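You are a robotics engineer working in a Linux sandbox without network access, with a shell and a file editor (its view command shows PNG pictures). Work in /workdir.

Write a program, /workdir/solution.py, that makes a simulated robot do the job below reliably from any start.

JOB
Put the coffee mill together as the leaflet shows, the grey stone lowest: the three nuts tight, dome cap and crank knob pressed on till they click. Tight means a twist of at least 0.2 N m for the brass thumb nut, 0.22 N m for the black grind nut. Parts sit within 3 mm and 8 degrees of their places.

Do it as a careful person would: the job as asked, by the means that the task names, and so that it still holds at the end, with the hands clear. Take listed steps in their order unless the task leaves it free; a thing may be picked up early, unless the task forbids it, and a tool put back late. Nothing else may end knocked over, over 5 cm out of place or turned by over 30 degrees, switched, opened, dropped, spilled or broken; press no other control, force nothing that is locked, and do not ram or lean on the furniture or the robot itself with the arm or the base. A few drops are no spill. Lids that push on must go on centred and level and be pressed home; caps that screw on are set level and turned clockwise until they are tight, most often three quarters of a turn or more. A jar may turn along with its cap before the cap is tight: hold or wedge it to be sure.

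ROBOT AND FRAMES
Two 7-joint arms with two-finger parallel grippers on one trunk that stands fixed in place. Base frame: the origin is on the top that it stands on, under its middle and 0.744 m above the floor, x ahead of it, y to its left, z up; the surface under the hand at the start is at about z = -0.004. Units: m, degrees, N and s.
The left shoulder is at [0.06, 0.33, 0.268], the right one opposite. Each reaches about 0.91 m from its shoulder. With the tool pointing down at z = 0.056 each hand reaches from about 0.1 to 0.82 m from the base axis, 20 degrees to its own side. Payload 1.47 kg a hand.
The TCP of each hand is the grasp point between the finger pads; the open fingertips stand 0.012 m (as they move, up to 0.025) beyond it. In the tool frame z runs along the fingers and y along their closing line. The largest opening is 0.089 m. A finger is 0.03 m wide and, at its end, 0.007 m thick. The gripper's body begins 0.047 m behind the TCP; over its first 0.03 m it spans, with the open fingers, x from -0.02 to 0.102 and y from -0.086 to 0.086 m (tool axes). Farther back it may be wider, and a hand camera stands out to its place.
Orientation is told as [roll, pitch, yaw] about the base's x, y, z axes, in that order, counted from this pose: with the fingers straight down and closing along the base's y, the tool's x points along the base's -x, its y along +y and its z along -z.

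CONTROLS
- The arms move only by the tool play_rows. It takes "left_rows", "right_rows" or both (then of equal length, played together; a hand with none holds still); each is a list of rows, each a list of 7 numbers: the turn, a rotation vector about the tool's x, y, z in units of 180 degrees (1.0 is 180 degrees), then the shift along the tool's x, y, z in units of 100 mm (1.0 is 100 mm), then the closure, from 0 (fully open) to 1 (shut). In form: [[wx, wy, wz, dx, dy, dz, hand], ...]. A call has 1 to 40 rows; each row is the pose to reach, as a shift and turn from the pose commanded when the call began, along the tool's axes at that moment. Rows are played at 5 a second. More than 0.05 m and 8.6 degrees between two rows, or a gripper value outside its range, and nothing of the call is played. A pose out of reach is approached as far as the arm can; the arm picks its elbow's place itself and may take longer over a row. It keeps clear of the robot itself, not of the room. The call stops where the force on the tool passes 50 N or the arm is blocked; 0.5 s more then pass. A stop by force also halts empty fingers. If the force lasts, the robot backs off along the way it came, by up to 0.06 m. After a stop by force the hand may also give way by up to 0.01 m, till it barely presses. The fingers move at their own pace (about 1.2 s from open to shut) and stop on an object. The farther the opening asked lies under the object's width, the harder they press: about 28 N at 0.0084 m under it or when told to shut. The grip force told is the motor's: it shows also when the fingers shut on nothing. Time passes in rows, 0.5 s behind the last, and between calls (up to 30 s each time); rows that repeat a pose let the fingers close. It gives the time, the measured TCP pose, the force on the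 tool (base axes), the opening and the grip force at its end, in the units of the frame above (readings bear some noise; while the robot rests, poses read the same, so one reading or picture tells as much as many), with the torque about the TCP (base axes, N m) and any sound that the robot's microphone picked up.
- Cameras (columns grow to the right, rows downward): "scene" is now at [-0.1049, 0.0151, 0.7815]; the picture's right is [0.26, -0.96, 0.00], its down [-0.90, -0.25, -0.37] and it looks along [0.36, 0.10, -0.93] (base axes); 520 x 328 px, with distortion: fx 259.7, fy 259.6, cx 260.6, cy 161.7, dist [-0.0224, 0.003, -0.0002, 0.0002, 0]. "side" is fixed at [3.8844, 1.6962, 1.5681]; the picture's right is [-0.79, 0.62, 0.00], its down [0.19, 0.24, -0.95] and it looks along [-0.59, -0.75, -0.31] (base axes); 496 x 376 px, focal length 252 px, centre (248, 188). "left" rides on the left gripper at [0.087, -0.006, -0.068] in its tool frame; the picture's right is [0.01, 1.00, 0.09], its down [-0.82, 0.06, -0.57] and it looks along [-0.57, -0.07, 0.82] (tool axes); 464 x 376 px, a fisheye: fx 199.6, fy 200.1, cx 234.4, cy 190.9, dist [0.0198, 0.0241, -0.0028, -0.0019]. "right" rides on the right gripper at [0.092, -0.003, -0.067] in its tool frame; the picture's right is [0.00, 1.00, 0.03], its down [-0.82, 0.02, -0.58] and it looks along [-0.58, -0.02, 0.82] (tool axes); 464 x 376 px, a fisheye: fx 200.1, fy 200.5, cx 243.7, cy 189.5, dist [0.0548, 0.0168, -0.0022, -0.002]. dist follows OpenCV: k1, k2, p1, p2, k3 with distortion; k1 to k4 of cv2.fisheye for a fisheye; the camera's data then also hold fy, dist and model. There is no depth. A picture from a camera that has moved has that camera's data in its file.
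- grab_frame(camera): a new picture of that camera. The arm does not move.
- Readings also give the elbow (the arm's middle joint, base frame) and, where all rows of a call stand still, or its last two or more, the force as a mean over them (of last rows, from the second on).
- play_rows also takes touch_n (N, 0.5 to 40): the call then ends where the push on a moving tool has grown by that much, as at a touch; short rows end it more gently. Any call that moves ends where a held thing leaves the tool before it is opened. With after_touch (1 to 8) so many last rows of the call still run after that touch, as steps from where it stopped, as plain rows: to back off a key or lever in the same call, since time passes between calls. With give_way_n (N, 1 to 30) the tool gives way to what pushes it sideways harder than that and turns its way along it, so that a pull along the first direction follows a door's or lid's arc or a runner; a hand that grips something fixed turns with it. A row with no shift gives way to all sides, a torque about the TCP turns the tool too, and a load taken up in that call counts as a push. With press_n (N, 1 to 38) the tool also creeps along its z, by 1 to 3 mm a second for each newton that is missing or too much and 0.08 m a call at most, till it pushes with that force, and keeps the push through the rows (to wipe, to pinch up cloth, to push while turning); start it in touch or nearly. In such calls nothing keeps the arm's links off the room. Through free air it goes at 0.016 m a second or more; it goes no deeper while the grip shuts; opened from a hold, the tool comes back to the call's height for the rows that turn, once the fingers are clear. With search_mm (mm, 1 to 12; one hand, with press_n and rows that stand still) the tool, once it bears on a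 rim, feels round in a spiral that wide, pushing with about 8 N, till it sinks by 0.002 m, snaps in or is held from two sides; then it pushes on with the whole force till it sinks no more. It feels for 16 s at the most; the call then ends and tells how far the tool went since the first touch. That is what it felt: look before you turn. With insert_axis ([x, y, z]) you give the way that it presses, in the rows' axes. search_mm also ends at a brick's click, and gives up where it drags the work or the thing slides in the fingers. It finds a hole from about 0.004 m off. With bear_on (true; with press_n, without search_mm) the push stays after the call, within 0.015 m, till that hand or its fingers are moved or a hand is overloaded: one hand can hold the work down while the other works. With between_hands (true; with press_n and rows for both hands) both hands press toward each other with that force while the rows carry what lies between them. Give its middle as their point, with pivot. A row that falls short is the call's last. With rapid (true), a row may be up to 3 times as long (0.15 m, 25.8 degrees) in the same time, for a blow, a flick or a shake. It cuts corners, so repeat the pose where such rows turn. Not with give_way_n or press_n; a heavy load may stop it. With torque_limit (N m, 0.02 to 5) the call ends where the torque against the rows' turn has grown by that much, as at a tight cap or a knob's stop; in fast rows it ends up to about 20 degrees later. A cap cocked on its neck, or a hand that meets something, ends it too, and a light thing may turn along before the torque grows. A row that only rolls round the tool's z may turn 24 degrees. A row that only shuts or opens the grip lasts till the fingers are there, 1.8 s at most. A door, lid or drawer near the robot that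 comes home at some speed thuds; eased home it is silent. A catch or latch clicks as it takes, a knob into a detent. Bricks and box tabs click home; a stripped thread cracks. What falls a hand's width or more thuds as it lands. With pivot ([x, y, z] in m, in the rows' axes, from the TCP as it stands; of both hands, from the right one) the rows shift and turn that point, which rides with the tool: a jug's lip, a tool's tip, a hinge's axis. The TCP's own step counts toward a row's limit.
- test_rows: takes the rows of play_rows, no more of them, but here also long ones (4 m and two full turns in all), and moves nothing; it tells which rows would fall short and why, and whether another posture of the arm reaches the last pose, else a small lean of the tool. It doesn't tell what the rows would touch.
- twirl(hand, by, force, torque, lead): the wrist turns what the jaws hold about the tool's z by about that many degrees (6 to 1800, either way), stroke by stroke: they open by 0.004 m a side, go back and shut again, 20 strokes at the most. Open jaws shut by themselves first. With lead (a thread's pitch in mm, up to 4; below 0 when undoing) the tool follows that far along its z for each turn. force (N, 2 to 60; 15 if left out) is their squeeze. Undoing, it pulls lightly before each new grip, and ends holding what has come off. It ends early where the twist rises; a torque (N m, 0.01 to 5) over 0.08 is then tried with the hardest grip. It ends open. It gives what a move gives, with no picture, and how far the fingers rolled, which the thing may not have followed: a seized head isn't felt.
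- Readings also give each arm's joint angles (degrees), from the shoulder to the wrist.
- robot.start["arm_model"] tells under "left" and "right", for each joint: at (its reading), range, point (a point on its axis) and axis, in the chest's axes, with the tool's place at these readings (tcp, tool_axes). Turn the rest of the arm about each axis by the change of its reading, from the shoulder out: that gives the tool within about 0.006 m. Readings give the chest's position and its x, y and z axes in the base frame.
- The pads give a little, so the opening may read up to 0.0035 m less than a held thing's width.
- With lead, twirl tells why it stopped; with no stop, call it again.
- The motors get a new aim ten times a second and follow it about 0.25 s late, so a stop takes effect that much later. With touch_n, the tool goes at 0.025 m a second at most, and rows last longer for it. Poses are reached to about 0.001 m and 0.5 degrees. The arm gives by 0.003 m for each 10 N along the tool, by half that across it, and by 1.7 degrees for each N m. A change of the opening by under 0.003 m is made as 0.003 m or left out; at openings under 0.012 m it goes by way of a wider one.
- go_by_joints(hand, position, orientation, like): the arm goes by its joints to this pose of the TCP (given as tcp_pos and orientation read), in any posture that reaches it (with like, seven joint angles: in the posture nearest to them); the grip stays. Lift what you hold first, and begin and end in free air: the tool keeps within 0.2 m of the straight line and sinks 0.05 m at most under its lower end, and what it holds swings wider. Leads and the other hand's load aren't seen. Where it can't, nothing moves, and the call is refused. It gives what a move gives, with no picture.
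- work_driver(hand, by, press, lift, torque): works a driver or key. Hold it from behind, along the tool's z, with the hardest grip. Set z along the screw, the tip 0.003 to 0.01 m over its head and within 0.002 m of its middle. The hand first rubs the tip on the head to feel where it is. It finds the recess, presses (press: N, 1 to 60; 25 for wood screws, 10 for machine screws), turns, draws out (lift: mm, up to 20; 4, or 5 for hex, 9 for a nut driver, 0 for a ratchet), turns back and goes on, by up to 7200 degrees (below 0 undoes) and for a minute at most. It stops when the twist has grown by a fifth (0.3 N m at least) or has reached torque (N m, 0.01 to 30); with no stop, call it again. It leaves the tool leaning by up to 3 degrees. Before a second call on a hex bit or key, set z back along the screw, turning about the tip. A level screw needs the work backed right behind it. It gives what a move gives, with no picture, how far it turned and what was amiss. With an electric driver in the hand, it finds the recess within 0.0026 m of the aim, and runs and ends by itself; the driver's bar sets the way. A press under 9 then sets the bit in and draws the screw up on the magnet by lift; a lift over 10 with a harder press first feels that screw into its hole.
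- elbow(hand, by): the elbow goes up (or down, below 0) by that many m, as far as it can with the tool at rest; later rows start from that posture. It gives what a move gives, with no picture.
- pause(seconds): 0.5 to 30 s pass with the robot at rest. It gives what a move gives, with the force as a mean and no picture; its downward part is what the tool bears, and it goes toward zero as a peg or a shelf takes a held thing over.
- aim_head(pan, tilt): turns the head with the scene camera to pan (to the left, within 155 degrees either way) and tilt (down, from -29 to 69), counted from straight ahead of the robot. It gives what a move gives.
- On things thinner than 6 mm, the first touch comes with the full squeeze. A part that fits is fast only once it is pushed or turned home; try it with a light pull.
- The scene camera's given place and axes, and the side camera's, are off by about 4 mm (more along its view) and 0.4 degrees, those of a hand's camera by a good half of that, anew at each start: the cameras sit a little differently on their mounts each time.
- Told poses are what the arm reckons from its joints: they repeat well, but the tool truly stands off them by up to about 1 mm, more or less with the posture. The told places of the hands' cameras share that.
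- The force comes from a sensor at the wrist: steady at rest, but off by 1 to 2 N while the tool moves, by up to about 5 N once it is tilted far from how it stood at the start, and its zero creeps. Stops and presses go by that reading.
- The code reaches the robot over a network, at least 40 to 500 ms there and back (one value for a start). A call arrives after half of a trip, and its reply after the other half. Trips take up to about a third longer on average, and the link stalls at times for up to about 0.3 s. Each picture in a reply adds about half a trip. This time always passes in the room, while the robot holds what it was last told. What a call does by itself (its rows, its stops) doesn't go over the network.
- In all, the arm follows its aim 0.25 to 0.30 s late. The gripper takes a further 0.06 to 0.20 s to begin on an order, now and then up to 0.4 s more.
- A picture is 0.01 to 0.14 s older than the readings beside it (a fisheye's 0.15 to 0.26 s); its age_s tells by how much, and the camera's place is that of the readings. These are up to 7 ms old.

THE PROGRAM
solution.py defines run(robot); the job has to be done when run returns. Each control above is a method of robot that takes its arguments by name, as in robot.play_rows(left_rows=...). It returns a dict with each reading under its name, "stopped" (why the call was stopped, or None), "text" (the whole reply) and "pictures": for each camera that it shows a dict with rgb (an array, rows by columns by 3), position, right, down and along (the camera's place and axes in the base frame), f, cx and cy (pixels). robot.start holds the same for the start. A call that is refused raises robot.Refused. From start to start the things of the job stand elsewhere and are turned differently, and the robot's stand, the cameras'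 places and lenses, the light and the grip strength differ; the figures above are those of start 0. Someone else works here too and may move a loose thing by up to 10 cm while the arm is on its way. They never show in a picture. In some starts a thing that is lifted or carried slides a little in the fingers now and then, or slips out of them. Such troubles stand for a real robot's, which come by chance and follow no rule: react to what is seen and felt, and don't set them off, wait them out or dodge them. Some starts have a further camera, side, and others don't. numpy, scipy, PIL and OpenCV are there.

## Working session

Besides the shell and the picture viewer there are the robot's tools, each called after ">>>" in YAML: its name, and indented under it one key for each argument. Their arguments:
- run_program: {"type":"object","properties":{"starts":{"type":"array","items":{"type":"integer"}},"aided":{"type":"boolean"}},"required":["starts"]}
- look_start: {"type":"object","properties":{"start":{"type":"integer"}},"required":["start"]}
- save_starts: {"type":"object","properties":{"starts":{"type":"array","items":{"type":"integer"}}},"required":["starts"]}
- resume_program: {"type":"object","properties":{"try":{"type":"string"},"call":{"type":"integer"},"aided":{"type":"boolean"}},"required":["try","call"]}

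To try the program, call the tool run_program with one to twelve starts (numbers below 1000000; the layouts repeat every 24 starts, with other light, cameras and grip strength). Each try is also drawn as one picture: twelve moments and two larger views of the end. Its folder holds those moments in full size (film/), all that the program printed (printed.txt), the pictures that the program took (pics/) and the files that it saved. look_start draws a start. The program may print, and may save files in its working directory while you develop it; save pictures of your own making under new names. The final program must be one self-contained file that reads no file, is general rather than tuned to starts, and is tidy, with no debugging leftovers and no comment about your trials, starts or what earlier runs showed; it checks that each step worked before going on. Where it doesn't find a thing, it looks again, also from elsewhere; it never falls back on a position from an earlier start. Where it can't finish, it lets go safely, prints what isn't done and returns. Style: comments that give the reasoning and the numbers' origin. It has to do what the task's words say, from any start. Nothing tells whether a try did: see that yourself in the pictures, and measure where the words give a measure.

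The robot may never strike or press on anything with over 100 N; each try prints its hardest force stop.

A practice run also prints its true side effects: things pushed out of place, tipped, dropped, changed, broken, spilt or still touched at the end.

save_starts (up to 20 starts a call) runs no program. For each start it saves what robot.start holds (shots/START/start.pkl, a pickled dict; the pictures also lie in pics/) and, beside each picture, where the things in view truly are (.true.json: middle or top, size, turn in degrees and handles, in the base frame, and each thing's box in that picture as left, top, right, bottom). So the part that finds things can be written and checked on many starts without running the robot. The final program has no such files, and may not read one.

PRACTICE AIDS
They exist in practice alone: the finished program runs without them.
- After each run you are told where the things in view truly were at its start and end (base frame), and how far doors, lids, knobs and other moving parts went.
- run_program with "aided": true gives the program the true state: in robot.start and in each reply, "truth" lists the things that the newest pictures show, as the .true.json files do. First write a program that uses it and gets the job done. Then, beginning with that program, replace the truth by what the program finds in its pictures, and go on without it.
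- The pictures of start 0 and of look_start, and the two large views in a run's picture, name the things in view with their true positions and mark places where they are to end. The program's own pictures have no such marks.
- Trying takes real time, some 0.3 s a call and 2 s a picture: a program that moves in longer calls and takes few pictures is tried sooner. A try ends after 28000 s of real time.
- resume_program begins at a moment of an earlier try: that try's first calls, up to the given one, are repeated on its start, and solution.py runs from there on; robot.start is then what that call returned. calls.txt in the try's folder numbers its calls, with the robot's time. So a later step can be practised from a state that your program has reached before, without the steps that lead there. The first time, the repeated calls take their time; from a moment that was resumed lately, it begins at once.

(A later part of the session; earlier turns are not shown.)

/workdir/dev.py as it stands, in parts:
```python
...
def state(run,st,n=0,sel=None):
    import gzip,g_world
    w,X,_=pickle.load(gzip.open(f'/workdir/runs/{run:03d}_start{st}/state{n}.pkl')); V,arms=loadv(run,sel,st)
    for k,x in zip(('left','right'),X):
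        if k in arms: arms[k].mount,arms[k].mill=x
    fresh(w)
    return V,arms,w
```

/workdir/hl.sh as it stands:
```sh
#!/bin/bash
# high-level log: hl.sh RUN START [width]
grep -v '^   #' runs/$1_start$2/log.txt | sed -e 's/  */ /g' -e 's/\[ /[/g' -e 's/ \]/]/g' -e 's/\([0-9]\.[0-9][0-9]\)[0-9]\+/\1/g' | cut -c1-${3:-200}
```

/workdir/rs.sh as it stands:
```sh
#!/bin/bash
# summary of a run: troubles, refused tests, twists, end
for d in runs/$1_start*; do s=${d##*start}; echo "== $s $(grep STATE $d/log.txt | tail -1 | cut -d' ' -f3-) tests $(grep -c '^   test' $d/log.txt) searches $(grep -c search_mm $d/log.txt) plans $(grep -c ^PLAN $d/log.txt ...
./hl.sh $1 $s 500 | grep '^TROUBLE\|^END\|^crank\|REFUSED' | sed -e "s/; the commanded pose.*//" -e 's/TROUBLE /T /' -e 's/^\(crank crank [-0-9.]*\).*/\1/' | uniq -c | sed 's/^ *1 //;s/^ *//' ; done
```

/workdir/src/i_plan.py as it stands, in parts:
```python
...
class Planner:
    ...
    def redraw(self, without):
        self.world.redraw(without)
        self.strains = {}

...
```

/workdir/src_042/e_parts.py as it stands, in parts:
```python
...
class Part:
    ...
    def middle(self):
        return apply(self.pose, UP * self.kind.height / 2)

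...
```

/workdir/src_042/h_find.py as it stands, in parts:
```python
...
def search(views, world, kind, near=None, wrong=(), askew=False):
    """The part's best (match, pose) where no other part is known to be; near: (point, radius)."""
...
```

```bash
cd /workdir; ./rs.sh 043 | grep -v ^END | cut -c1-200 | head -50; ./hl.sh 043 362 150 | cut -c1-170 | sed -n '15,50p'
```

```text
== 360 1805 mounted 15 t2570.7 r2920 cpu227 tests 18 searches 5 plans 26
T put sleeve Trouble('the arm fell short')
T pick white stone Moved('it is not between the fingers')
T put white stone Trouble('stopped (left hand): the held thing left the tool
T put thumb nut NoWay(Refused('it found no way there; nothing moved'))
T put thumb nut Trouble('stopped (right hand): the held thing left the tool
crank crank -6.77
crank crank -8.80
crank crank -0.13
== 361 1161 mounted 15 t1734.9 r2099 cpu228 tests 0 searches 8 plans 19
T pick drawer Moved('it is no longer there')
crank crank 1.33
crank crank 3.50
crank crank -0.41
== 362 676 mounted 2 t946.2 r1075 cpu130 tests 19 searches 0 plans 7
T put grey stone Trouble('no hand can bring it to its place')
2 T confirm sleeve Trouble('it was not found')
T confirm sleeve Trouble('no hand can bring it to its place')
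2 T confirm sleeve Trouble('it was not found')
T pick sleeve Moved('it is not between the fingers')
T pick sleeve Trouble('it is not held')
3 T confirm sleeve Trouble('no hand can bring it to its place')
== 363 1125 mounted 15 t1845.2 r2063 cpu102 tests 7 searches 6 plans 19
T pick crank NoWay(Refused('it found no way there; nothing moved'))
crank crank -7.10
T pick knob Moved('it lies otherwise')
crank crank -5.42
crank crank 1.14
crank crank 0.12
== 364 1346 mounted 15 t1870.1 r2175 cpu131 tests 22 searches 4 plans 27
T pick thumb nut Moved('it seems to lie the other way round')
4 T pick worm NoWay(Refused('it found no way there; nothing moved'))
crank crank 0.16
T pick knob Moved('it lies otherwise')
crank crank 1.81
crank crank -0.40
== 365 1201 mounted 15 t1755.8 r2100 cpu193 tests 0 searches 5 plans 20
T pick sleeve Moved('it lies otherwise')
T pick crank Trouble('stopped in row 4 (right hand): the held thing left the tool
crank crank 0.98
crank crank 4.60
crank crank -0.74
== 366 1096 mounted 15 t1453.0 r1878 cpu209 tests 0 searches 5 plans 18
T pick drawer Moved('it seems to lie the other way round')
crank crank 2.90
crank crank 4.07
crank crank 0.06
== 367 1094 mounted 15 t1390.4 r1713 cpu131 tests 0 searches 1 plans 19
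T pick worm Moved('it lies otherwise')
crank crank 4.01
seen washer 0.84 [262. 6. 15.] err[0.13 0.35 0.47] yaw 119 lean 0/0
seen worm 0.58 [202. 552. 22.] err[0.69 0.1 0.49] yaw 3 lean 0/0
seen spacer 0.76 [348. 49. 3.] err[-0.42 0.92 0.03] yaw 135 lean 0/0
seen cap 0.60 [503. 133. 5.] err[-0.27 0.48 0.19] yaw -104 lean 0/0
seen sleeve 0.47 [285. 66. 47.] err[0.02 0.22 -0.18] yaw 0 lean 0/0
guess crank 0.53 [430. -73. 8.] err[-0.45 0.03 -0.1] yaw -0 lean 0/0
close crank 0.42 [430. -74. 8.] err[-0.27 -0.11 -0.1] yaw -1 lean 0/0
guess grind nut 0.54 [441. 127. 4.] err[0.04 -0. -0.43] yaw -161 lean 0/0
close grind nut 0.46 [441. 127. 4.] err[0.08 -0.12 -0.43] yaw -161 lean 0/0
 tries [(54, 0), (-3, 90), (-3, 180)]
guess knob 0.47 [480. -181. 10.] err[-0.88 0.34 -0.19] yaw 179 lean 78/78
close knob 0.40 [480. -181. 10.] err[-0.75 0.27 -0.19] yaw 179 lean 78/78
 tries [(46, 78), (-15, 0), (-17, 180)]
guess sleeve 0.47 [285. 66. 47.] err[0.02 0.22 -0.18] yaw 0 lean 0/0
close sleeve 0.07 [279. 79. 11.] err[24.55 -21.65 2.25] yaw 4 lean 90/96
 tries [(-53, 0), (-8, 90)]
guess sleeve 0.07 [288. 77. 47.] err[34.31 -24.4 37.82] yaw -45 lean 0/96
guess sleeve 0.47 [285. 66. 47.] err[31.02 -34.78 37.82] yaw -22 lean 0/96
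close sleeve 0.06 [282. 80. 11.] err[27.94 -21.22 2.25] yaw -4 lean 90/96
 tries [(-51, 0), (-15, 90)]
guess sleeve 0.13 [-5. 345. 3.] err[-258.68 243.63 -6.4] yaw -19 lean 90/96
guess sleeve 0.22 [276. 95. 3.] err[22.34 -6.12 -6.4] yaw 1 lean 90/96
close sleeve 0.12 [270. 98. 3.] err[16.06 -2.98 -6.4] yaw 9 lean 90/96
 tries [(-78, 0), (8, 90)]
guess sleeve 0.02 [266. 71. 47.] err[12.06 -29.53 37.82] yaw -35 lean 0/96
guess sleeve 0.30 [263. 101. 3.] err[8.59 -0.18 -6.4] yaw 1 lean 90/96
close sleeve 0.17 [248. 112. 3.] err[-6.36 11.23 -6.4] yaw 10 lean 90/96
 tries [(-80, 0), (11, 90)]
guess sleeve 0.19 [28. -268. 38.] err[-226.28 -368.67 29.17] yaw -5 lean 0/96
close sleeve 0.24 [42. -275. 3.] err[-212.13 -375.69 -6.4] yaw 16 lean 90/96
 tries [(-19, 0), (12, 90)]
STATE call 475 mounted 0 t662.5 r802 cpu118
 test right [78.48 662.41 26.35 33.83 -25.] 26 right hand would fall short: row 24, 25, 26 (row 24: the arm would meet the other arm; short by 0.04 m 
 test right [78.48 662.41 26.35 33.83 -25.] 24 right hand would fall short: row 23, 24 (row 23: the arm would meet the robot's body; short by 0.02 m a
 test right [78.48 662.41 26.35 33.83 -25.] 22 right hand would fall short: row 21, 22 (row 21: the arm would meet the robot's body; short by 0.02 m a
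 test right [78.36 660.3 24.99 33.96 -35.] 26 right hand would fall short: row 24, 25, 26 (row 24: the arm would meet the other arm; short by 0.03 m a
```

```bash
cd /workdir && cat lg.sh; grep -n "guess sleeve\|close sleeve\|close knob" runs/043_start362/log.txt | head -5 | cut -c1-120; ./hl.sh 043 362 150 | cut -c1-150 | grep -v " test " | sed -n '46,100p'
```

```text
#!/bin/bash
# lg.sh RUN START FROM TO [width]: calls FROM..TO
awk -v a=$3 -v b=$4 '/^   #/{n=substr($1,2)+0} n>=a&&n<=b' runs/$1_start$2/log.txt | sed -e 's/ j\[[^]]*\]//' -e "s/{'\(l\|r\)[a-z]*_rows': /{\1/" -e 's/  */ /g' -e 's/: the force on the tool changed by as much.*got//' -e 's/ r[0-9]* play_rows//' -e 's/\[ /[/g' -e 's/ \]/]/g' -e "s/ r[0-9]* go_by_joints {[^}]*}/ GBJ/" -e "s/'//g" -e 's/; the commanded pose is now the measured one//' -e 's/ (\(left\|right\) hand)//'| cut -c1-${5:-230}
198:close knob 0.40 [ 480. -181.   10.] err[-0.75  0.27 -0.19] yaw 179 lean 78/78
200:guess sleeve 0.47 [285.  66.  47.] err[ 0.02  0.22 -0.18] yaw 0 lean 0/0
208:close sleeve 0.07 [279.  79.  11.] err[ 24.55 -21.65   2.25] yaw 4 lean 90/96
210:guess sleeve 0.07 [288.  77.  47.] err[ 34.31 -24.4   37.82] yaw -45 lean 0/96
211:guess sleeve 0.47 [285.  66.  47.] err[ 31.02 -34.78  37.82] yaw -22 lean 0/96
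STATE call 475 mounted 0 t662.5 r802 cpu118
PLAN white stone right [186.19 127.22] 5.4 [78.56 666.46 27.68 -131.24 15.] [42.12 533.19 27.68 32.88 15.]
close white stone 0.62 [188. 328. 5.] err[0.2 0.79 0.19] yaw -1 lean 0/0
final white stone 0.61 [188. 328. 5.] err[0.01 1.16 0.19] yaw -2 lean 0/0
gripped white stone w-0.9
inhand white stone 0.69 [0.16 -0.67 0.08 0.8] 0.74 [0.47 -1. 0.25 1.11] 0.74
arrived white stone w-0.9 err[-0.79 -0.27 0.4] yaw -1 lean 0/0 | was err[-0.96 -0.27 1.07] yaw -2 lean 0/0
PLAN casing right [378.12 68.75] 1.8 [76.57 587.49 38.01 28.43 -15.] [27.69 351.61 38.01 32.31 -15.]
close casing 0.56 [195. 245. 16.] err[0.23 -0.55 0.01] yaw 146 lean 0/0
final casing 0.84 [195. 245. 16.] err[0.18 -0.69 0.01] yaw 146 lean 0/0
gripped casing w-0.2
inhand casing 0.77 [-0.1 -0.35 -0.44 0.] 0.78 [-0.05 -0.41 -0.4 0.] 0.78
arrived casing w-0.2 err[-1.07 0.21 0.1] yaw 146 lean 0/0 | was err[-0.91 0.21 0.45] yaw 146 lean 0/0
PLAN drawer left [-8.21 137.08] 6.2 [6.63 370.21 29.54 136.53 15.] [-14.71 437.5 29.54 -45.29 15.]
close drawer 0.62 [424. 376. 14.] err[0.25 0.3 0.38] yaw 0 lean 0/0
final drawer 0.80 [424. 376. 14.] err[0.4 0.14 0.38] yaw -0 lean 0/0
gripped drawer w-0.6
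inhand drawer 0.83 [-0.8 0.65 -0.02 -0.08] 0.86 [-0.85 0.76 0.02 -0.07] 0.85
arrived drawer w-0.6 err[-1.43 0.23 1.27] yaw 0 lean 0/0 | was err[-0.62 0.25 0.61] yaw 0 lean 0/0
PLAN drawer right mount 3.2 [52.78 695.15 30.25 67.22 0.] [72.92 590.81 39.9 100.52 0.]
close drawer 0.51 [487. 212. 14.] err[-0.01 -0.95 0.38] yaw 0 lean 0/0
final drawer 0.69 [487. 212. 14.] err[-0.15 -1.02 0.38] yaw 0 lean 0/0
gripped drawer w-0.6
inhand drawer 0.71 [-0.57 0.01 -0.19 0.05] 0.69 [-0.49 -0.04 -0.17 0.07] 0.7
arrived drawer w-0.6 err[-1.46 0.04 0.54] yaw 0 lean 0/0 | was err[-0.89 0.05 0.53] yaw 0 lean 0/0
drawer out 19.6 60.4
drawer out -1.2 17.2
STATE call 643 mounted 1 t895.6 r1028 cpu129
PLAN grey stone left mount 1.1 [18.65 235.64 24.99 73.25 33.] [-22.81 308.61 89.86 -88.75 33.]
close grey stone 0.61 [283. 393. 5.] err[-0.54 0.05 0.19] yaw -1 lean 0/0
final grey stone 0.74 [284. 393. 5.] err[-0.35 0.08 0.19] yaw 1 lean 0/0
gripped grey stone w-0.5
inhand grey stone 0.72 [-0.67 0.32 0.08 0.05] 0.72 [-1.22 0.86 -0.05 0.2] 0.71
arrived grey stone w-0.5 err[-0.29 -0.3 0.06] yaw 1 lean 0/0 | was err[0.38 -0.3 -0.27] yaw 1 lean 0/0
gap grey stone 3 [0.15 0. 0.34]
seated grey stone w-0.5
STATE call 676 mounted 2 t946.2 r1075 cpu130
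TROUBLE put grey stone Trouble('no hand can bring it to its place')
guess sleeve 0.21 [275. 95. 3.] err[20.97 -6.28 -6.4] yaw 0 lean 90/96
close sleeve 0.12 [264. 108. 3.] err[9.73 6.62 -6.4] yaw 10 lean 90/96
 tries [(-80, 0), (1, 90)]
guess sleeve 0.03 [271. 30. 47.] err[17.2 -71.35 37.82] yaw -33 lean 0/96
guess sleeve 0.25 [242. 111. 3.] err[-12.22 9.5 -6.4] yaw 6 lean 90/96
close sleeve 0.20 [252. 98. 3.] err[-1.75 -2.96 -6.4] yaw 3 lean 90/96
 tries [(-65, 0), (5, 90)]
guess sleeve 0.12 [26. 268. 38.] err[-227.52 167.21 29.17] yaw -32 lean 0/96
TROUBLE confirm sleeve Trouble('it was not found')
guess sleeve 0.28 [274. 95. 3.] err[19.55 -5.77 -6.4] yaw 4 lean 90/96
close sleeve 0.15 [265. 109. 3.] err[11.38 7.73 -6.4] yaw 15 lean 90/96
 tries [(-85, 0), (8, 90)]
guess sleeve 0.02 [268. 31. 47.] err[13.66 -70.32 37.82] yaw -19 lean 0/96
guess sleeve 0.27 [274. 95. 3.] err[19.51 -6.32 -6.4] yaw 3 lean 90/96
close sleeve 0.14 [267. 108. 3.] err[13.26 7.24 -6.4] yaw 16 lean 90/96
 tries [(-94, 0), (7, 90)]
guess sleeve 0.12 [805. 54. 38.] err[550.88 -47.23 29.17] yaw 11 lean 0/96
```

```bash
cd /workdir && sed -n '198,235p' runs/043_start362/log.txt | sed -e 's/ j\[[^]]*\]//' -e 's/  */ /g' -e "s/go_by_joints {[^}]*}/GBJ/" | cut -c1-170 | head -40; ls runs/043_start362 | head -20 | tr '\n' ' '
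```

```text
close knob 0.40 [ 480. -181. 10.] err[-0.75 0.27 -0.19] yaw 179 lean 78/78
 tries [(46, 78), (-15, 0), (-17, 180)]
guess sleeve 0.47 [285. 66. 47.] err[ 0.02 0.22 -0.18] yaw 0 lean 0/0
 #268 t380.9 r535 GBJ p[ 385.5 -105.2 73.2] o[ 0.1 -25. 10. ] w88.8 g0.0 F[ 1.3 -0.5 -0.2] T[0.08 0.16 0.05] 
 #269 t382.1 r536 GBJ p[321.9 -27.5 73.2] o[ -0.3 -25. 20.2] w88.8 g0.0 F[ 1.4 -0.3 0. ] T[0.05 0.19 0.05] 
 #270 t383.5 r537 GBJ p[259.1 51.5 109.9] o[ -0.1 -25.1 29.8] w88.8 g0.0 F[ 1.6 0.4 -0.4] T[-0.01 0.2 0.04] 
 #272 view 52 left confirm sleeve
 #275 t386.9 r540 GBJ p[279.8 44.6 110.4] o[ 0. -24.8 74.9] w88.8 g0.0 F[ 0.9 0.8 -0.3] T[-0.1 0.1 0.03] 
 #276 t388.5 r541 GBJ p[300. 40.6 110.4] o[ -0.2 -25. 120.1] w88.8 g0.0 F[ 0.4 1.1 -1. ] T[-0.09 0.08 0.06] 
 #278 view 53 left confirm sleeve
close sleeve 0.07 [279. 79. 11.] err[ 24.55 -21.65 2.25] yaw 4 lean 90/96
 tries [(-53, 0), (-8, 90)]
guess sleeve 0.07 [288. 77. 47.] err[ 34.31 -24.4 37.82] yaw -45 lean 0/96
guess sleeve 0.47 [285. 66. 47.] err[ 31.02 -34.78 37.82] yaw -22 lean 0/96
 #281 t398.4 r558 GBJ p[299.9 40.5 110.6] o[ -0.2 -24.9 120. ] w88.8 g0.1 F[ 0.4 1. -0.9] T[-0.1 0.08 0.06] 
 #283 view 54 left confirm sleeve
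 #286 t401.3 r561 play_rows {'left_rows': 1} p[299.8 40. 125.7] o[ -0.2 -24.8 120. ] w88.8 g0.0 F[ 0.2 0.9 -0.7] T[-0.09 0.05 0.04] 
 #287 t402.8 r562 GBJ p[306.3 60.6 140.7] o[ -0.2 -25. 165.1] w88.8 g0.1 F[ 0.1 0.9 -0.8] T[-0.12 0.05 0.06] 
 #288 t404.3 r563 GBJ p[310.8 81.3 140.2] o[ 0.1 -25.1 -149.9] w88.8 g0.1 F[ 0.3 0.3 -1. ] T[-0.07 0.08 0. ] 
 #289 t406.3 r565 play_rows {'left_rows': 2, 'touch_n': 12} p[311. 80.8 109.9] o[ 0. -25.1 -150.2] w88.8 g0.1 F[ 0.5 0.5 -0.6] T[-0.09 0.09 0.01] 
 #291 view 55 left confirm sleeve
close sleeve 0.06 [282. 80. 11.] err[ 27.94 -21.22 2.25] yaw -4 lean 90/96
 tries [(-51, 0), (-15, 90)]
guess sleeve 0.13 [ -5. 345. 3.] err[-258.68 243.63 -6.4 ] yaw -19 lean 90/96
 #293 t414.3 r577 play_rows {'left_rows': 6} p[311. 80.8 246.6] o[ 0.1 -25. -150.2] w88.8 g0.0 F[ 0.5 0.6 -1.1] T[-0.12 0.12 0.01] 
 #294 t416.4 r579 GBJ p[416.3 427.2 246. ] o[ -0.1 -16.8 -115.2] w88.8 g0.1 F[ 0.7 -0.1 -0.8] T[-0.02 0.09 -0.03] 
 #295 t419.3 r581 GBJ p[159.5 701.1 264.5] o[ -0.1 -8.3 -79.9] w88.8 g0.1 F[ 0.9 0. -0.6] T[ 0. 0.12 -0.02] 
 #296 t422.1 r583 GBJ p[-221.9 613. 419.2] o[ 0.1 0. -45. ] w88.8 g0.1 F[ 1. 0.2 -0.6] T[-0.02 0.14 0. ] 
 #297 t423.8 r584 play_rows {'left_rows': 1} p[-223. 612.8 420.5] o[ 0.1 0. -45. ] w88.8 g0.0 F[ 0.6 0.1 -0.4] T[-0.01 0.08 0. ] 
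 #298 t425.7 r586 GBJ p[ 73.7 809.4 380.1] o[ -0.1 12.6 -91.4] w88.8 g0.0 F[ 0.7 0.3 -0.5] T[-0.02 0.1 0.03] 
 #299 t428.4 r588 GBJ p[475.1 705.1 339.7] o[ -0.1 25. -137.9] w88.8 g0.1 F[ 0.9 0. -0.3] T[0.01 0.11 0.05] 
 #301 view 56 left confirm sleeve
 #302 t431.3 r590 GBJ p[505.3 731.8 340.3] o[ -0.1 25. -137.9] w88.8 g0.1 F[ 1.1 0.3 -0.2] T[-0.02 0.13 0.03] 
 #304 view 57 left confirm sleeve
 #305 t434.5 r593 GBJ p[602.6 464.9 340.2] o[ -0.2 25. -166. ] w88.8 g0.1 F[ 1.3 -0.4 -0.2] T[0.07 0.15 0.04] 
 #307 view 58 left confirm sleeve
 #308 t437.1 r596 GBJ p[641.8 475.8 340.1] o[ -0.1 24.9 -165.8] w88.8 g0.1 F[ 1.4 -0.5 -0.3] T[0.08 0.16 0.05] 
 #310 view 59 left confirm sleeve
calls.txt film film.png log.txt pics printed.txt solution.py state0.pkl state1.pkl state2.pkl views.pkl 
```

```bash
cd /workdir; ./hl.sh 043 362 150 | cut -c1-130 | grep -v " test \|tries" | tail -42 | head -40; grep -n "class Part" -A32 src/e_parts.py
```

```text
guess sleeve 0.22 [273. 95. 3.] err[19.01 -5.56 -6.4] yaw 0 lean 90/96
close sleeve 0.13 [259. 108. 3.] err[5.09 7.46 -6.4] yaw 9 lean 90/96
guess sleeve 0.02 [271. 30. 47.] err[16.67 -71.44 37.82] yaw -28 lean 0/96
guess sleeve 0.23 [271. 98. 3.] err[17.37 -3.5 -6.4] yaw 2 lean 90/96
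close sleeve 0.11 [263. 107. 3.] err[9.23 6.42 -6.4] yaw 10 lean 90/96
guess sleeve 0.10 [808. 75. 38.] err[554.36 -26.08 29.17] yaw 44 lean 0/96
TROUBLE confirm sleeve Trouble('it was not found')
guess sleeve 0.27 [274. 95. 3.] err[19.62 -5.66 -6.4] yaw 3 lean 90/96
close sleeve 0.11 [262. 104. 3.] err[8.32 2.99 -6.4] yaw 3 lean 90/96
guess sleeve 0.02 [268. 30. 47.] err[14.16 -70.65 37.82] yaw -21 lean 0/96
guess sleeve 0.27 [274. 94. 11.] err[19.94 -6.53 2.25] yaw 1 lean 90/96
close sleeve 0.18 [273. 101. 3.] err[19.31 -0.25 -6.4] yaw 4 lean 90/96
guess sleeve 0.12 [807. 60. 38.] err[553.07 -41.35 29.17] yaw 13 lean 0/96
TROUBLE confirm sleeve Trouble('it was not found')
guess sleeve 0.05 [272. 84. 11.] err[17.98 -17.5 2.25] yaw -19 lean 90/96
guess sleeve 0.29 [264. 100. 3.] err[9.94 -1.01 -6.4] yaw 1 lean 90/96
close sleeve 0.25 [254. 109. 3.] err[-0.17 7.57 -6.4] yaw 5 lean 90/96
PLAN sleeve left [-276.92 -47.62] 27.0 [-50.9 299.92 17.41 -61.57 25.] [25.01 336.13 17.41 4.99 25.]
close sleeve 0.30 [254. 110. 3.] err[0.41 8.74 -6.4] yaw 11 lean 90/96
final sleeve 0.04 [254. 110. 3.] err[0.37 8.76 -6.4] yaw 11 lean 90/96
TROUBLE pick sleeve Moved('it is not between the fingers')
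guess sleeve 0.44 [253. 103. 3.] err[-0.64 1.99 -6.4] yaw 0 lean 90/96
close sleeve 0.39 [256. 104. 13.] err[1.91 3.04 3.54] yaw -5 lean 91/96
PLAN sleeve left [-248.24 18.53] 16.2 [-48.69 298.15 27.36 107.03 -8.07] [24.46 322.99 17.41 65.54 -25.]
final sleeve 0.58 [256. 104. 13.] err[1.91 3.04 3.54] yaw -5 lean 91/96
TROUBLE pick sleeve Trouble('it is not held')
guess sleeve 0.16 [359. 225. 120.] err[111.88 113.73 117.35] yaw -3 lean 0/90
close sleeve 0.20 [362. 226. 120.] err[115.22 114.8 117.35] yaw -20 lean 0/90
guess sleeve 0.07 [341. 108. 11.] err[94.05 -3.46 8.25] yaw 11 lean 90/90
guess/ sleeve 0.11 [134. 256. 41.] err[-113.38 144.55 38.33] yaw 11 lean 18/90
guess sleeve 0.13 [850. 577. 38.] err[602.65 465.59 35.17] yaw -30 lean 0/90
guess/ sleeve 0.25 [25. 277. 40.] err[-221.68 165.66 37.35] yaw -22 lean 17/90
close sleeve 0.30 [33. 287. 3.] err[-213.53 176.16 0.42] yaw -21 lean 92/90
TROUBLE confirm sleeve Trouble('no hand can bring it to its place')
TROUBLE confirm sleeve Trouble('no hand can bring it to its place')
guess sleeve 0.09 [331. 103. 3.] err[84.47 -7.62 -0.4] yaw 9 lean 90/90
guess/ sleeve 0.14 [229. 18. 54.] err[-17.97 -92.5 51.35] yaw 4 lean 20/90
guess sleeve 0.15 [728. 641. 38.] err[480.75 529.63 35.17] yaw 8 lean 0/90
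guess/ sleeve 0.19 [84. -389. 36.] err[-162.81 -500.15 32.54] yaw 40 lean 17/90
close sleeve 0.32 [72. -380. 4.] err[-174.82 -490.79 1.32] yaw 32 lean 91/90
86:class Part:
87-    kind: Kind
88-    pose: np.ndarray = None  # None while it is not known where the part lies
89-    last_seen: np.ndarray = None  # where to look for it first
90-    hard_to_see: bool = False  # it did not show from its grasp, but from other sides it was still there
91-    screwed: float = 0  # how far it has been turned on its thread
92-
93-    @property
94-    def middle(self):
95-        return apply(self.pose, UP * self.kind.height / 2)
96-
97-    def settle(self, height):
98-        """Lets it come to rest on a level surface."""
99-        yaw = azimuth(self.pose[:3, 1]) - 90
100-        self.pose = shift(*self.middle[:2], height) @ turn(z=yaw) @ self.kind.resting(self.rest)
101-
102-    @property
103-    def rest(self):
104-        lean = np.copysign(lean_of(self.pose), -self.pose[2, 0])
105-        return min(self.kind.rests, key=lambda rest: (abs(abs(rest) - abs(lean)), abs(rest - lean)))
106-
107-
108-SQUARE_HOLE, ROUND_HOLE = square(12.6, 0), ring(3.1, 0)
109-DRAWER_HALF, DRAWER_KNOB, CRANK_PIN, PIN_TOP = 38.3, 58.3, 76, 21
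110-
111-THUMB_NUT = Kind('thumb nut', bored([(rod(12.2, 5, 15), 'brass'), (rod(8, 0, 5), None)], ROUND_HOLE, 15),
112-                 width=24.8, hold=5, seat=98.5, rests=(0, 90, 180), short=5.5)
113-
114-# In the leaflet's order.
115-KINDS = (
116-    Kind('drawer', Shape([(box(-28.2, 28.2, -DRAWER_HALF, DRAWER_HALF, 0, 33), 'wood'),
117-                          (drawer_knob(rod(3.5, DRAWER_HALF, 48)), None),
118-                          (drawer_knob(lathe((3.5, 46.5), (8, 50), (8, 55), (4, DRAWER_KNOB))), 'brass')],
```

```bash
cd /workdir && cat src/h_find.py
```

```text
from g_world import *  # DEV

# ----------------------------------------------------------------------------
# Finding the parts
# ----------------------------------------------------------------------------

# A part scores 0.35 to 0.85 where it lies; other things seldom come to 0.3.
WEAK_MATCH, PLAIN_MATCH = 0.22, 0.55


def colour_support(views, shape, pose, offsets, blockers):
    """The share of the shape's surface that has its colour, with the pose moved by each of the offsets."""
    total, count = 0.0, 1.0
    for view in views:
        index = shape.skin_seen(apply(inverse(pose), view.camera[:3, 3]))
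        points = apply(pose, shape.skin[index])
        pixels = view.pixels(points)
        # Steel mirrors the light above; its flanks show whatever is around.
        free = view.free(pixels) & ((shape.material[index] != 'steel') | (shape.skin_normal[index] @ pose[2, :3] > 0.9))
        for other, where in blockers:
            free &= ~other.hides(apply(inverse(where), points), apply(inverse(where), view.camera[:3, 3]))
        for material in set(shape.material) - {None}:
            chosen = pixels[free & (shape.material[index] == material)]
            total = total + view.likeness(chosen + view.slides(pose[:3, 3], offsets), material).sum(-1)
            count += len(chosen)
    # From close by, steel may mirror the hand instead of the light, and brass the mill beside it.
    # Then the edges alone have to do, and all the more for a tall part, which shows little but its flanks.
    least = {'steel': 0.55 if np.ptp(shape.points @ pose[2, :3]) > 60 else 0.37, 'brass': 0.42 * bool(blockers)}
    close = norm(views[-1].camera[:3, 3] - pose[:3, 3]) < 330
    return np.maximum(total / count, close * least.get(shape.material[0], 0))


def match(*sight, offsets=np.zeros(3), blockers=()):
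    """How well pictures show a shape at a pose, by its edges and its colour."""
    return np.maximum(outline_support(*sight, offsets, blockers), 0) * colour_support(*sight, offsets, blockers)


def evidence(views, shape, pose, blockers):
    """Ranks the poses of one part. Unlike its match, this grows with each further edge that a pose
    explains; an edge speaks against the pose where it has less support than comes about by chance."""
    length = sum(trace_posed(view, shape, pose, blockers).weights.sum() for view in views)
    return (outline_support(views, shape, pose, blockers=blockers) - 0.25) * length


def refine(views, kind, pose, spread=3.0, blockers=(), askew=False):
    """Fits a part's place and turn to the edges in the pictures; if it lies askew, its height and tilt too."""
    middle = Part(kind, pose).middle

    def posed(q):
        x, y, yaw, z, roll, pitch = np.pad(q, (0, 6 - len(q)))
        return shift(*middle + [x, y, z]) @ turn(roll, pitch, yaw) @ shift(*-middle) @ pose

    def sights(q):
        return [(view, kind.shape, inverse(view.camera) @ posed(q),
                 [(other, inverse(view.camera) @ where) for other, where in blockers]) for view in views]

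    turns = kind.period or 5 < lean_of(pose) < 175
    spreads = np.array([1, 1, 3 if turns else 0.001] + [1, 3, 3] * askew) * spread
    return posed(fit(sights, spreads, (4, 3) * askew + (3, 2, 1.5, 1.5)))


def knob_outward(views, shape, pose):
    """Only the brass knob tells the drawer's ends apart. Where the knob would be hidden, nothing speaks against it."""
    def evidence(pose):
        total = 0.0
        for view in views:
            index = shape.skin_seen(apply(inverse(pose), view.camera[:3, 3]))
            pixels = view.pixels(apply(pose, shape.skin[index[shape.material[index] == 'brass']]))
            total += (view.likeness(pixels, 'brass') - 0.5 * view.likeness(pixels, 'table') - 0.1) @ view.free(pixels)
        return total

    return max(pose, pose @ turn(z=180), key=evidence)


def locate(views, world, kind, spot, rest, askew=False):
    """The part's best (match, pose) close to a spot, lying at the given rest or askew from that."""
    views = nearest_views([view for view in views if world.shows(view, spot[None] + UP * 8)[0]], spot, 3)
    if not views:
        return 0.0, None
    step = np.clip(norm(views[0].camera[:3, 3] - spot) / 140, 1.5, 3)  # 1.5 pixels
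    radius = norm(apply(kind.resting(rest), kind.shape.points)[:, :2]).max()
    line = np.arange(-1, 1.01, step / max(12, radius / 3)) * max(12, radius / 3)
    offsets = np.stack(np.meshgrid(line, line, 0.0), axis=-1).reshape(-1, 3)
    heights, leans = world.support(spot + offsets), [np.eye(4)]
    if askew:  # it may lean on any of the surfaces, lie on a flat part, or have fallen down the spindle
        leans += [turn(*heading(angle) * 17) for angle in range(0, 360, 90)]
        heights = np.round([*heights, heights.min() + 8, world.table_z + kind.seat])
        levels = {height: offsets for height in heights if height < max(spot[2], heights.min()) + 10}
    else:  # it can overhang the edge of what it lies on, but not reach into something beside it
        fits = world.support(spot + offsets + ring(0.4 * kind.width, 0)[::4, None]).max(0) == heights
        fits |= not fits.any()
        levels = {height: offsets[fits & (heights == height)] for height in set(heights[fits])}
    yaws = np.arange(0, kind.period_at(rest) or 1, np.clip(np.degrees(2.5 * step / radius), 6 + 4 * askew, 15))
    blockers, tries = world.blockers(spot), []
    for (height, level), yaw, lean in itertools.product(levels.items(), yaws, leans):
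        pose = shift(*spot[:2], height) @ turn(z=yaw) @ kind.resting(rest, lean)
        scores = match(views, kind.shape, pose, offsets=level, blockers=blockers)
        tries.append((scores.max(), shift(*level[scores.argmax()]) @ pose))
    best = sorted(tries, key=first_item)[-5 if askew else -3:]
    poses = [refine(views, kind, pose, 3.0, blockers, askew) for _, pose in best]
    if kind.name == 'drawer':
        poses = [knob_outward(views, kind.shape, pose) for pose in poses]
    return max(((match(views, kind.shape, pose, blockers=blockers), pose) for pose in poses
                if not world.has_already(kind.shape, pose)), key=first_item, default=(0.0, None))


def examine(views, world, kind, spot, rests, fallen):
    """The part's (match, pose) from close pictures. Only a part that has fallen can lie askew."""
    blockers, tries = world.blockers(spot), []
    for rest, askew in itertools.product(rests, {False, fallen}):
        _, pose = locate(views, world, kind, spot, rest, askew)
        if pose is not None and (not askew or world.askew(Part(kind, pose))):
            odds = 0.8 if askew else 1.0 if fallen or rest == kind.rests[0] else 0.7
            tries.append((evidence(views, kind.shape, pose, blockers) * odds, pose))
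    L.tries = tries  # DEV
    if not tries:
        return 0.0, None
    _, pose = max(tries, key=first_item)
    # The arm's postures disagree by a millimetre or two, which shows from so close.
    scores = [match([view], kind.shape, refine([view], kind, pose, 1.5, blockers), blockers=blockers) for view in views]
    return np.mean(sorted(scores)[-2:]), pose


def hold_seen(view, kind, hold):
    """The tool's pose in a held part's frame as the picture shows it. The fingers fix the part
    along their closing line; it can only slide along their faces and swing about that line."""
    held = inverse(hold)
    pinch = shift(z=fingertip(kind.span(hold)) - 5)

    def posed(q):
        return shift(q[0], 0, q[1]) @ pinch @ turn(y=q[2]) @ inverse(pinch) @ held @ turn(z=q[3])

    def odds(q):  # a part rather slides down than aside
        return 1 - norm(view.tool[:2, ::2] @ q[:2]) / 80 - abs(q[2]) / 120

    def score(q):
        return outline_support([view], kind.shape, view.tool @ posed(q)) * odds(q)

    def fitted(guess, spread):
        return guess + fit(lambda q: [(view, kind.shape, inverse(view.arm.mount) @ posed(guess + q), ())], spread)

    # Only a big part shows its tilt and turn well enough to improve on how it lay.
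    steady = np.zeros(4)
    if np.ptp(kind.shape.points, axis=0).max() > 42:
        steady = fitted(steady, (0.3, 0.3, 1.5, 1.5 if kind.period else 0.001))
    nudges = np.stack(np.meshgrid([-1, 0, 1], 0.0, [-1, 0, 1]), axis=-1).reshape(-1, 3)
    tries = []
    for guess in itertools.product(range(-6, 7, 3), range(-3, 13, 3), range(-20, 21, 4), [0]):
        scores = outline_support([view], kind.shape, view.tool @ posed(guess), nudges @ view.tool[:3, :3].T)
        guess += np.r_[nudges[scores.argmax(), ::2], 0, 0]
        tries.append((scores.max() * odds(guess), guess))
    slid = max((fitted(guess, (0.5, 0.5, 2, 2 if kind.period else 0.001))
                for _, guess in sorted(tries, key=first_item)[-4:]), key=score)
    log('inhand', kind.name, round(score(np.zeros(4)), 2), steady, round(score(steady), 2), slid, round(score(slid), 2))  # DEV
    return inverse(posed(slid if score(slid) > score(steady) + 0.1 else steady))


def likely_spots(views, world, kind, rest, points, vacant, shown):
    """Spots where the part's colour fills its width, the likeliest first. In turn those are
    taken where that colour ends at its rim, and those that differ from what is round them."""
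    skin = apply(kind.resting(rest), kind.shape.skin[kind.shape.skin_seen(kind.resting(rest)[2, :3] * 1e4)])
    tops = points[world.table] + UP * np.median(skin[:, 2])
    likeness, colour = np.zeros(vacant.shape), np.zeros(points.shape)
    colour[world.table] = mosaic(views, tops, None, shown).T * [1, 1, 0.5]
    for tint in ('brass', 'lit brass') if kind.shape.material[0] == 'brass' else kind.shape.material[:1]:
        likeness[world.table] += mosaic(views, tops, tint, shown)
    spun = np.vstack([apply(turn(z=yaw), skin[norm(skin[:, :2]) < 0.55 * kind.width]) for yaw in range(0, 360, 10)])
    core = np.histogram2d(*spun[:, :2].T, bins=(np.arange(-14, 16) - 0.5) * COARSE)[0] / len(spun)

    middle, reach = cv2.filter2D(colour, -1, core), 0.55 * kind.width / COARSE + 2.5
    contrast = np.sort([norm(middle - np.roll(colour, (reach * heading(angle)[:2]).round().astype(int), (0, 1)))
                        for angle in range(0, 360, 20)], axis=0)[:4].mean(0)
    blobs = cv2.filter2D(likeness, -1, core) * contrast / (contrast + 0.3)

    for height in np.unique(points[vacant, 2]):  # it has to stand out from what it lies on
        level = points[..., 2] == height
        likeness[level] -= np.median(likeness[level & vacant]) * (np.count_nonzero(level) > 200)
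    rim = (ndimage.binary_dilation(core, disc(3)) & ~ndimage.binary_dilation(core, disc(2))).astype(np.uint8)
    # The rim's brightest point counts too, so that lines such as the table's edge drop out.
    patches = (cv2.filter2D(likeness, -1, core - 0.3 * rim / rim.sum())
               - 0.5 * cv2.dilate(cv2.filter2D(likeness, -1, core), rim))

    for heat in itertools.cycle((patches, blobs)):
        spot = points[np.unravel_index((heat * vacant).argmax(), heat.shape)]
        vacant = vacant & (norm(points[..., :2] - spot[:2]) > max(20, kind.width * 0.6))
        yield spot


def search(views, world, kind, near=None, wrong=(), askew=False):
    """The part's best (match, pose) where no other part is known to be; near: (point, radius)."""
    points = grid()
    points[..., 2] = world.support(points)
    vacant = world.table & (world.fixed[cells(world.fixed, points)] < points[..., 2] + (50 if askew else 8))
    taken = np.full(vacant.shape, world.NOTHING)
    for part in [*world.loose, *wrong]:
        if part.pose is not None:
            draw(taken, part.kind.shape.corners, shift(z=-7 * (askew and part not in wrong)) @ part.pose)
    vacant &= cv2.dilate(taken, disc(1)) < world.table_z
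    if near is not None:
        vacant &= norm(points[..., :2] - near[0][:2]) < near[1]
    shown = [world.shows(view, points[world.table] + UP * 8) for view in views]
    best = 0.0, None
    for rest in kind.rests:
        spots, usual = likely_spots(views, world, kind, rest, points, vacant, shown), rest == kind.rests[0]
        for count, spot in zip(range((16 if usual else 6) // (1 + askew)), spots):
            if best[0] > PLAIN_MATCH - 0.02 * count:  # the less likely the spots, the sooner content
                break
            score, pose = locate(views, world, kind, spot, rest, askew)
            score *= 1.0 if usual else 0.8
            if score > best[0] and vacant[cells(vacant, Part(kind, pose).middle)]:
                best = score, pose
    return best
```

```bash
cd /workdir && grep -n "view [0-9]* \|TROUBLE" runs/043_start362/log.txt | awk '/TROUBLE/{print prev; print $0} {prev=$0}' | cut -c1-90 | tail -12; grep -A12 "it is not held" runs/043_start362/log.txt | grep " view " | cut -c1-60; cat sv.py | head -20 | cut -c1-200
```

```text
1200:   #1536 view 314 right confirm sleeve
1204:TROUBLE confirm sleeve Trouble('it was not found')
1328:   #1704 view 354 left pick sleeve
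1330:TROUBLE pick sleeve Moved('it is not between the fingers')
1364:   #1757 view 362 left pick sleeve
1367:TROUBLE pick sleeve Trouble('it is not held')
1495:   #1943 view 406 right confirm sleeve
1502:TROUBLE confirm sleeve Trouble('no hand can bring it to its place')
1502:TROUBLE confirm sleeve Trouble('no hand can bring it to its place')
1503:TROUBLE confirm sleeve Trouble('no hand can bring it to its place')
1620:   #2115 view 447 left confirm sleeve
1631:TROUBLE confirm sleeve Trouble('no hand can bring it to its place')
   #1765 view 363 left find sleeve
   #1770 view 364 left find sleeve
   #1775 view 365 left find sleeve
   #1780 view 366 left confirm sleeve
# sv.py RUN:START:i,j,k ...  -> v/a.png
from dev import *
import sys
ims=[]; crop='c' in sys.argv
for a in sys.argv[1:]:
    if a=='c': continue
    run,st,sel=a.split(':'); sel=list(eval('['+sel+']')); V,_=loadv(int(run),sel,st)
    f=lambda im: cv2.resize(im[110:330,100:372],None,fx=1.2,fy=1.2,interpolation=cv2.INTER_CUBIC) if crop else cv2.resize(im,None,fx=.7,fy=.7,interpolation=cv2.INTER_AREA)
    ims+=[label(f(gam(V[i].rgb)),f"{st}:{i} {V[i].d['tag']}") for i in sel]
wr('v/a.png',tile(ims,min(4,len(ims))))
```

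```bash
cd /workdir && python sv.py c 43:362:52,360,362,363,364,365 2>&1 | tail -3
```

```text
(no output)
```

View /workdir/v/a.png

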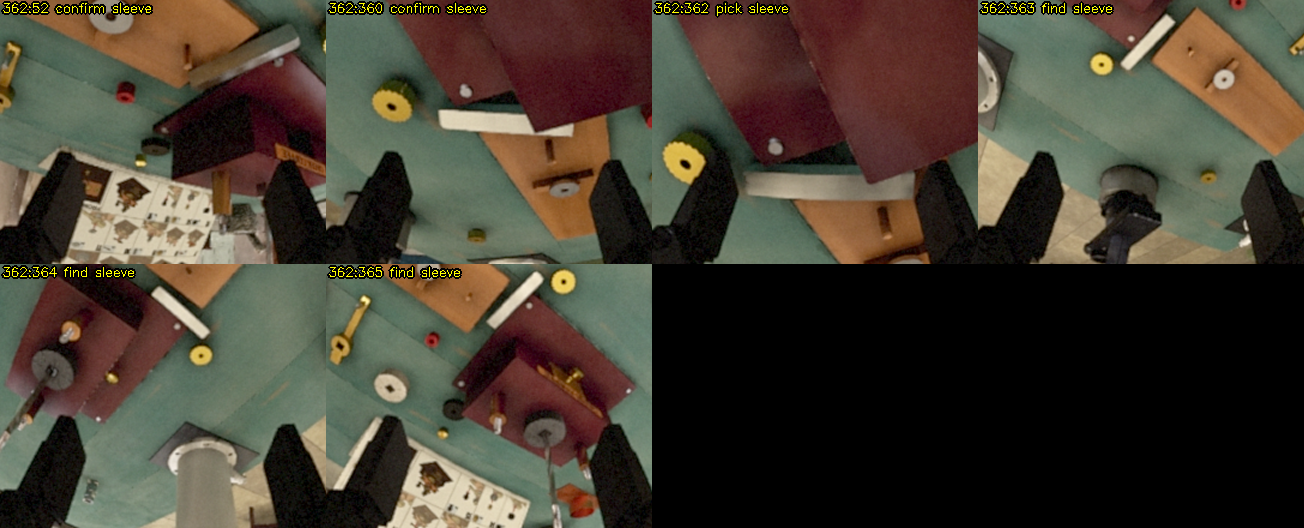

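```bash
cd /workdir && cat > t39.py <<'E'
from t4 import *
import h_find
sel=[363,364,365]
V,arms,w=state(43,362,2,sel); w.redraw(); views=[V[i] for i in sel]
part=w.loose[0]; part.pose=None; k=part.kind; print(k.name,k.height,k.width,k.rests); w.redraw()
real=h_find.locate
def loc(views,world,kind,spot,rest,askew=False):
    r=real(views,world,kind,spot,rest,askew)
    if rest: print('  ',spot.round(),rest,round(r[0],2),r[1] is not None and Part(kind,r[1]).middle.round())
    return r
h_find.locate=loc
t=time.time(); s,p=h_find.search(views,w,k,(np.array([256,104,0.]),200)); print(s,Part(k,p).middle,time.time()-t)
loc(views,w,k,np.array([247,111,w.table_z]),90)
E
python t39.py 2>&1 | cut -c1-150 | head -20; grep -n "Kind(" -A3 src/e_parts.py | grep -o "Kind('[a-z ]*'\|width=[0-9.]*\|rests=([^)]*)" | tr '\n' ' '
```

```text
sleeve 83.25495654008066 12.434181820921136 (0, 90)
   [210. 118.  -3.] 90 0.38 [224. 117.   3.]
   [278. 106.  -3.] 90 0.43 [263. 109.   3.]
   [242. 110.  -3.] 90 0.8 [247. 112.   3.]
0.6412351628796169 [246.97 111.85   2.6 ] 3.8731350898742676
   [247. 111.  -3.] 90 0.8 [247. 112.   3.]
Kind('thumb nut' width=24.8 rests=(0, 90, 180) Kind('drawer' Kind('grey stone' width=48.2 Kind('sleeve' width=11.5 rests=(0, 90) Kind('white stone' width=48.2 Kind('casing' width=57.2 rests=(0, 90) Kind('hopper' width=55.2 Kind('worm' width=21.2 rests=(0, 90) Kind('crank' width=30.2 Kind('washer' width=24 Kind('spacer' width=16 rests=(0, 90) Kind('grind nut' width=35.8 rests=(0, 90, 180) Kind('cap' width=16 rests=(0, 90, 180) Kind('knob' width=28 rests=(78, 0, 180) 
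```

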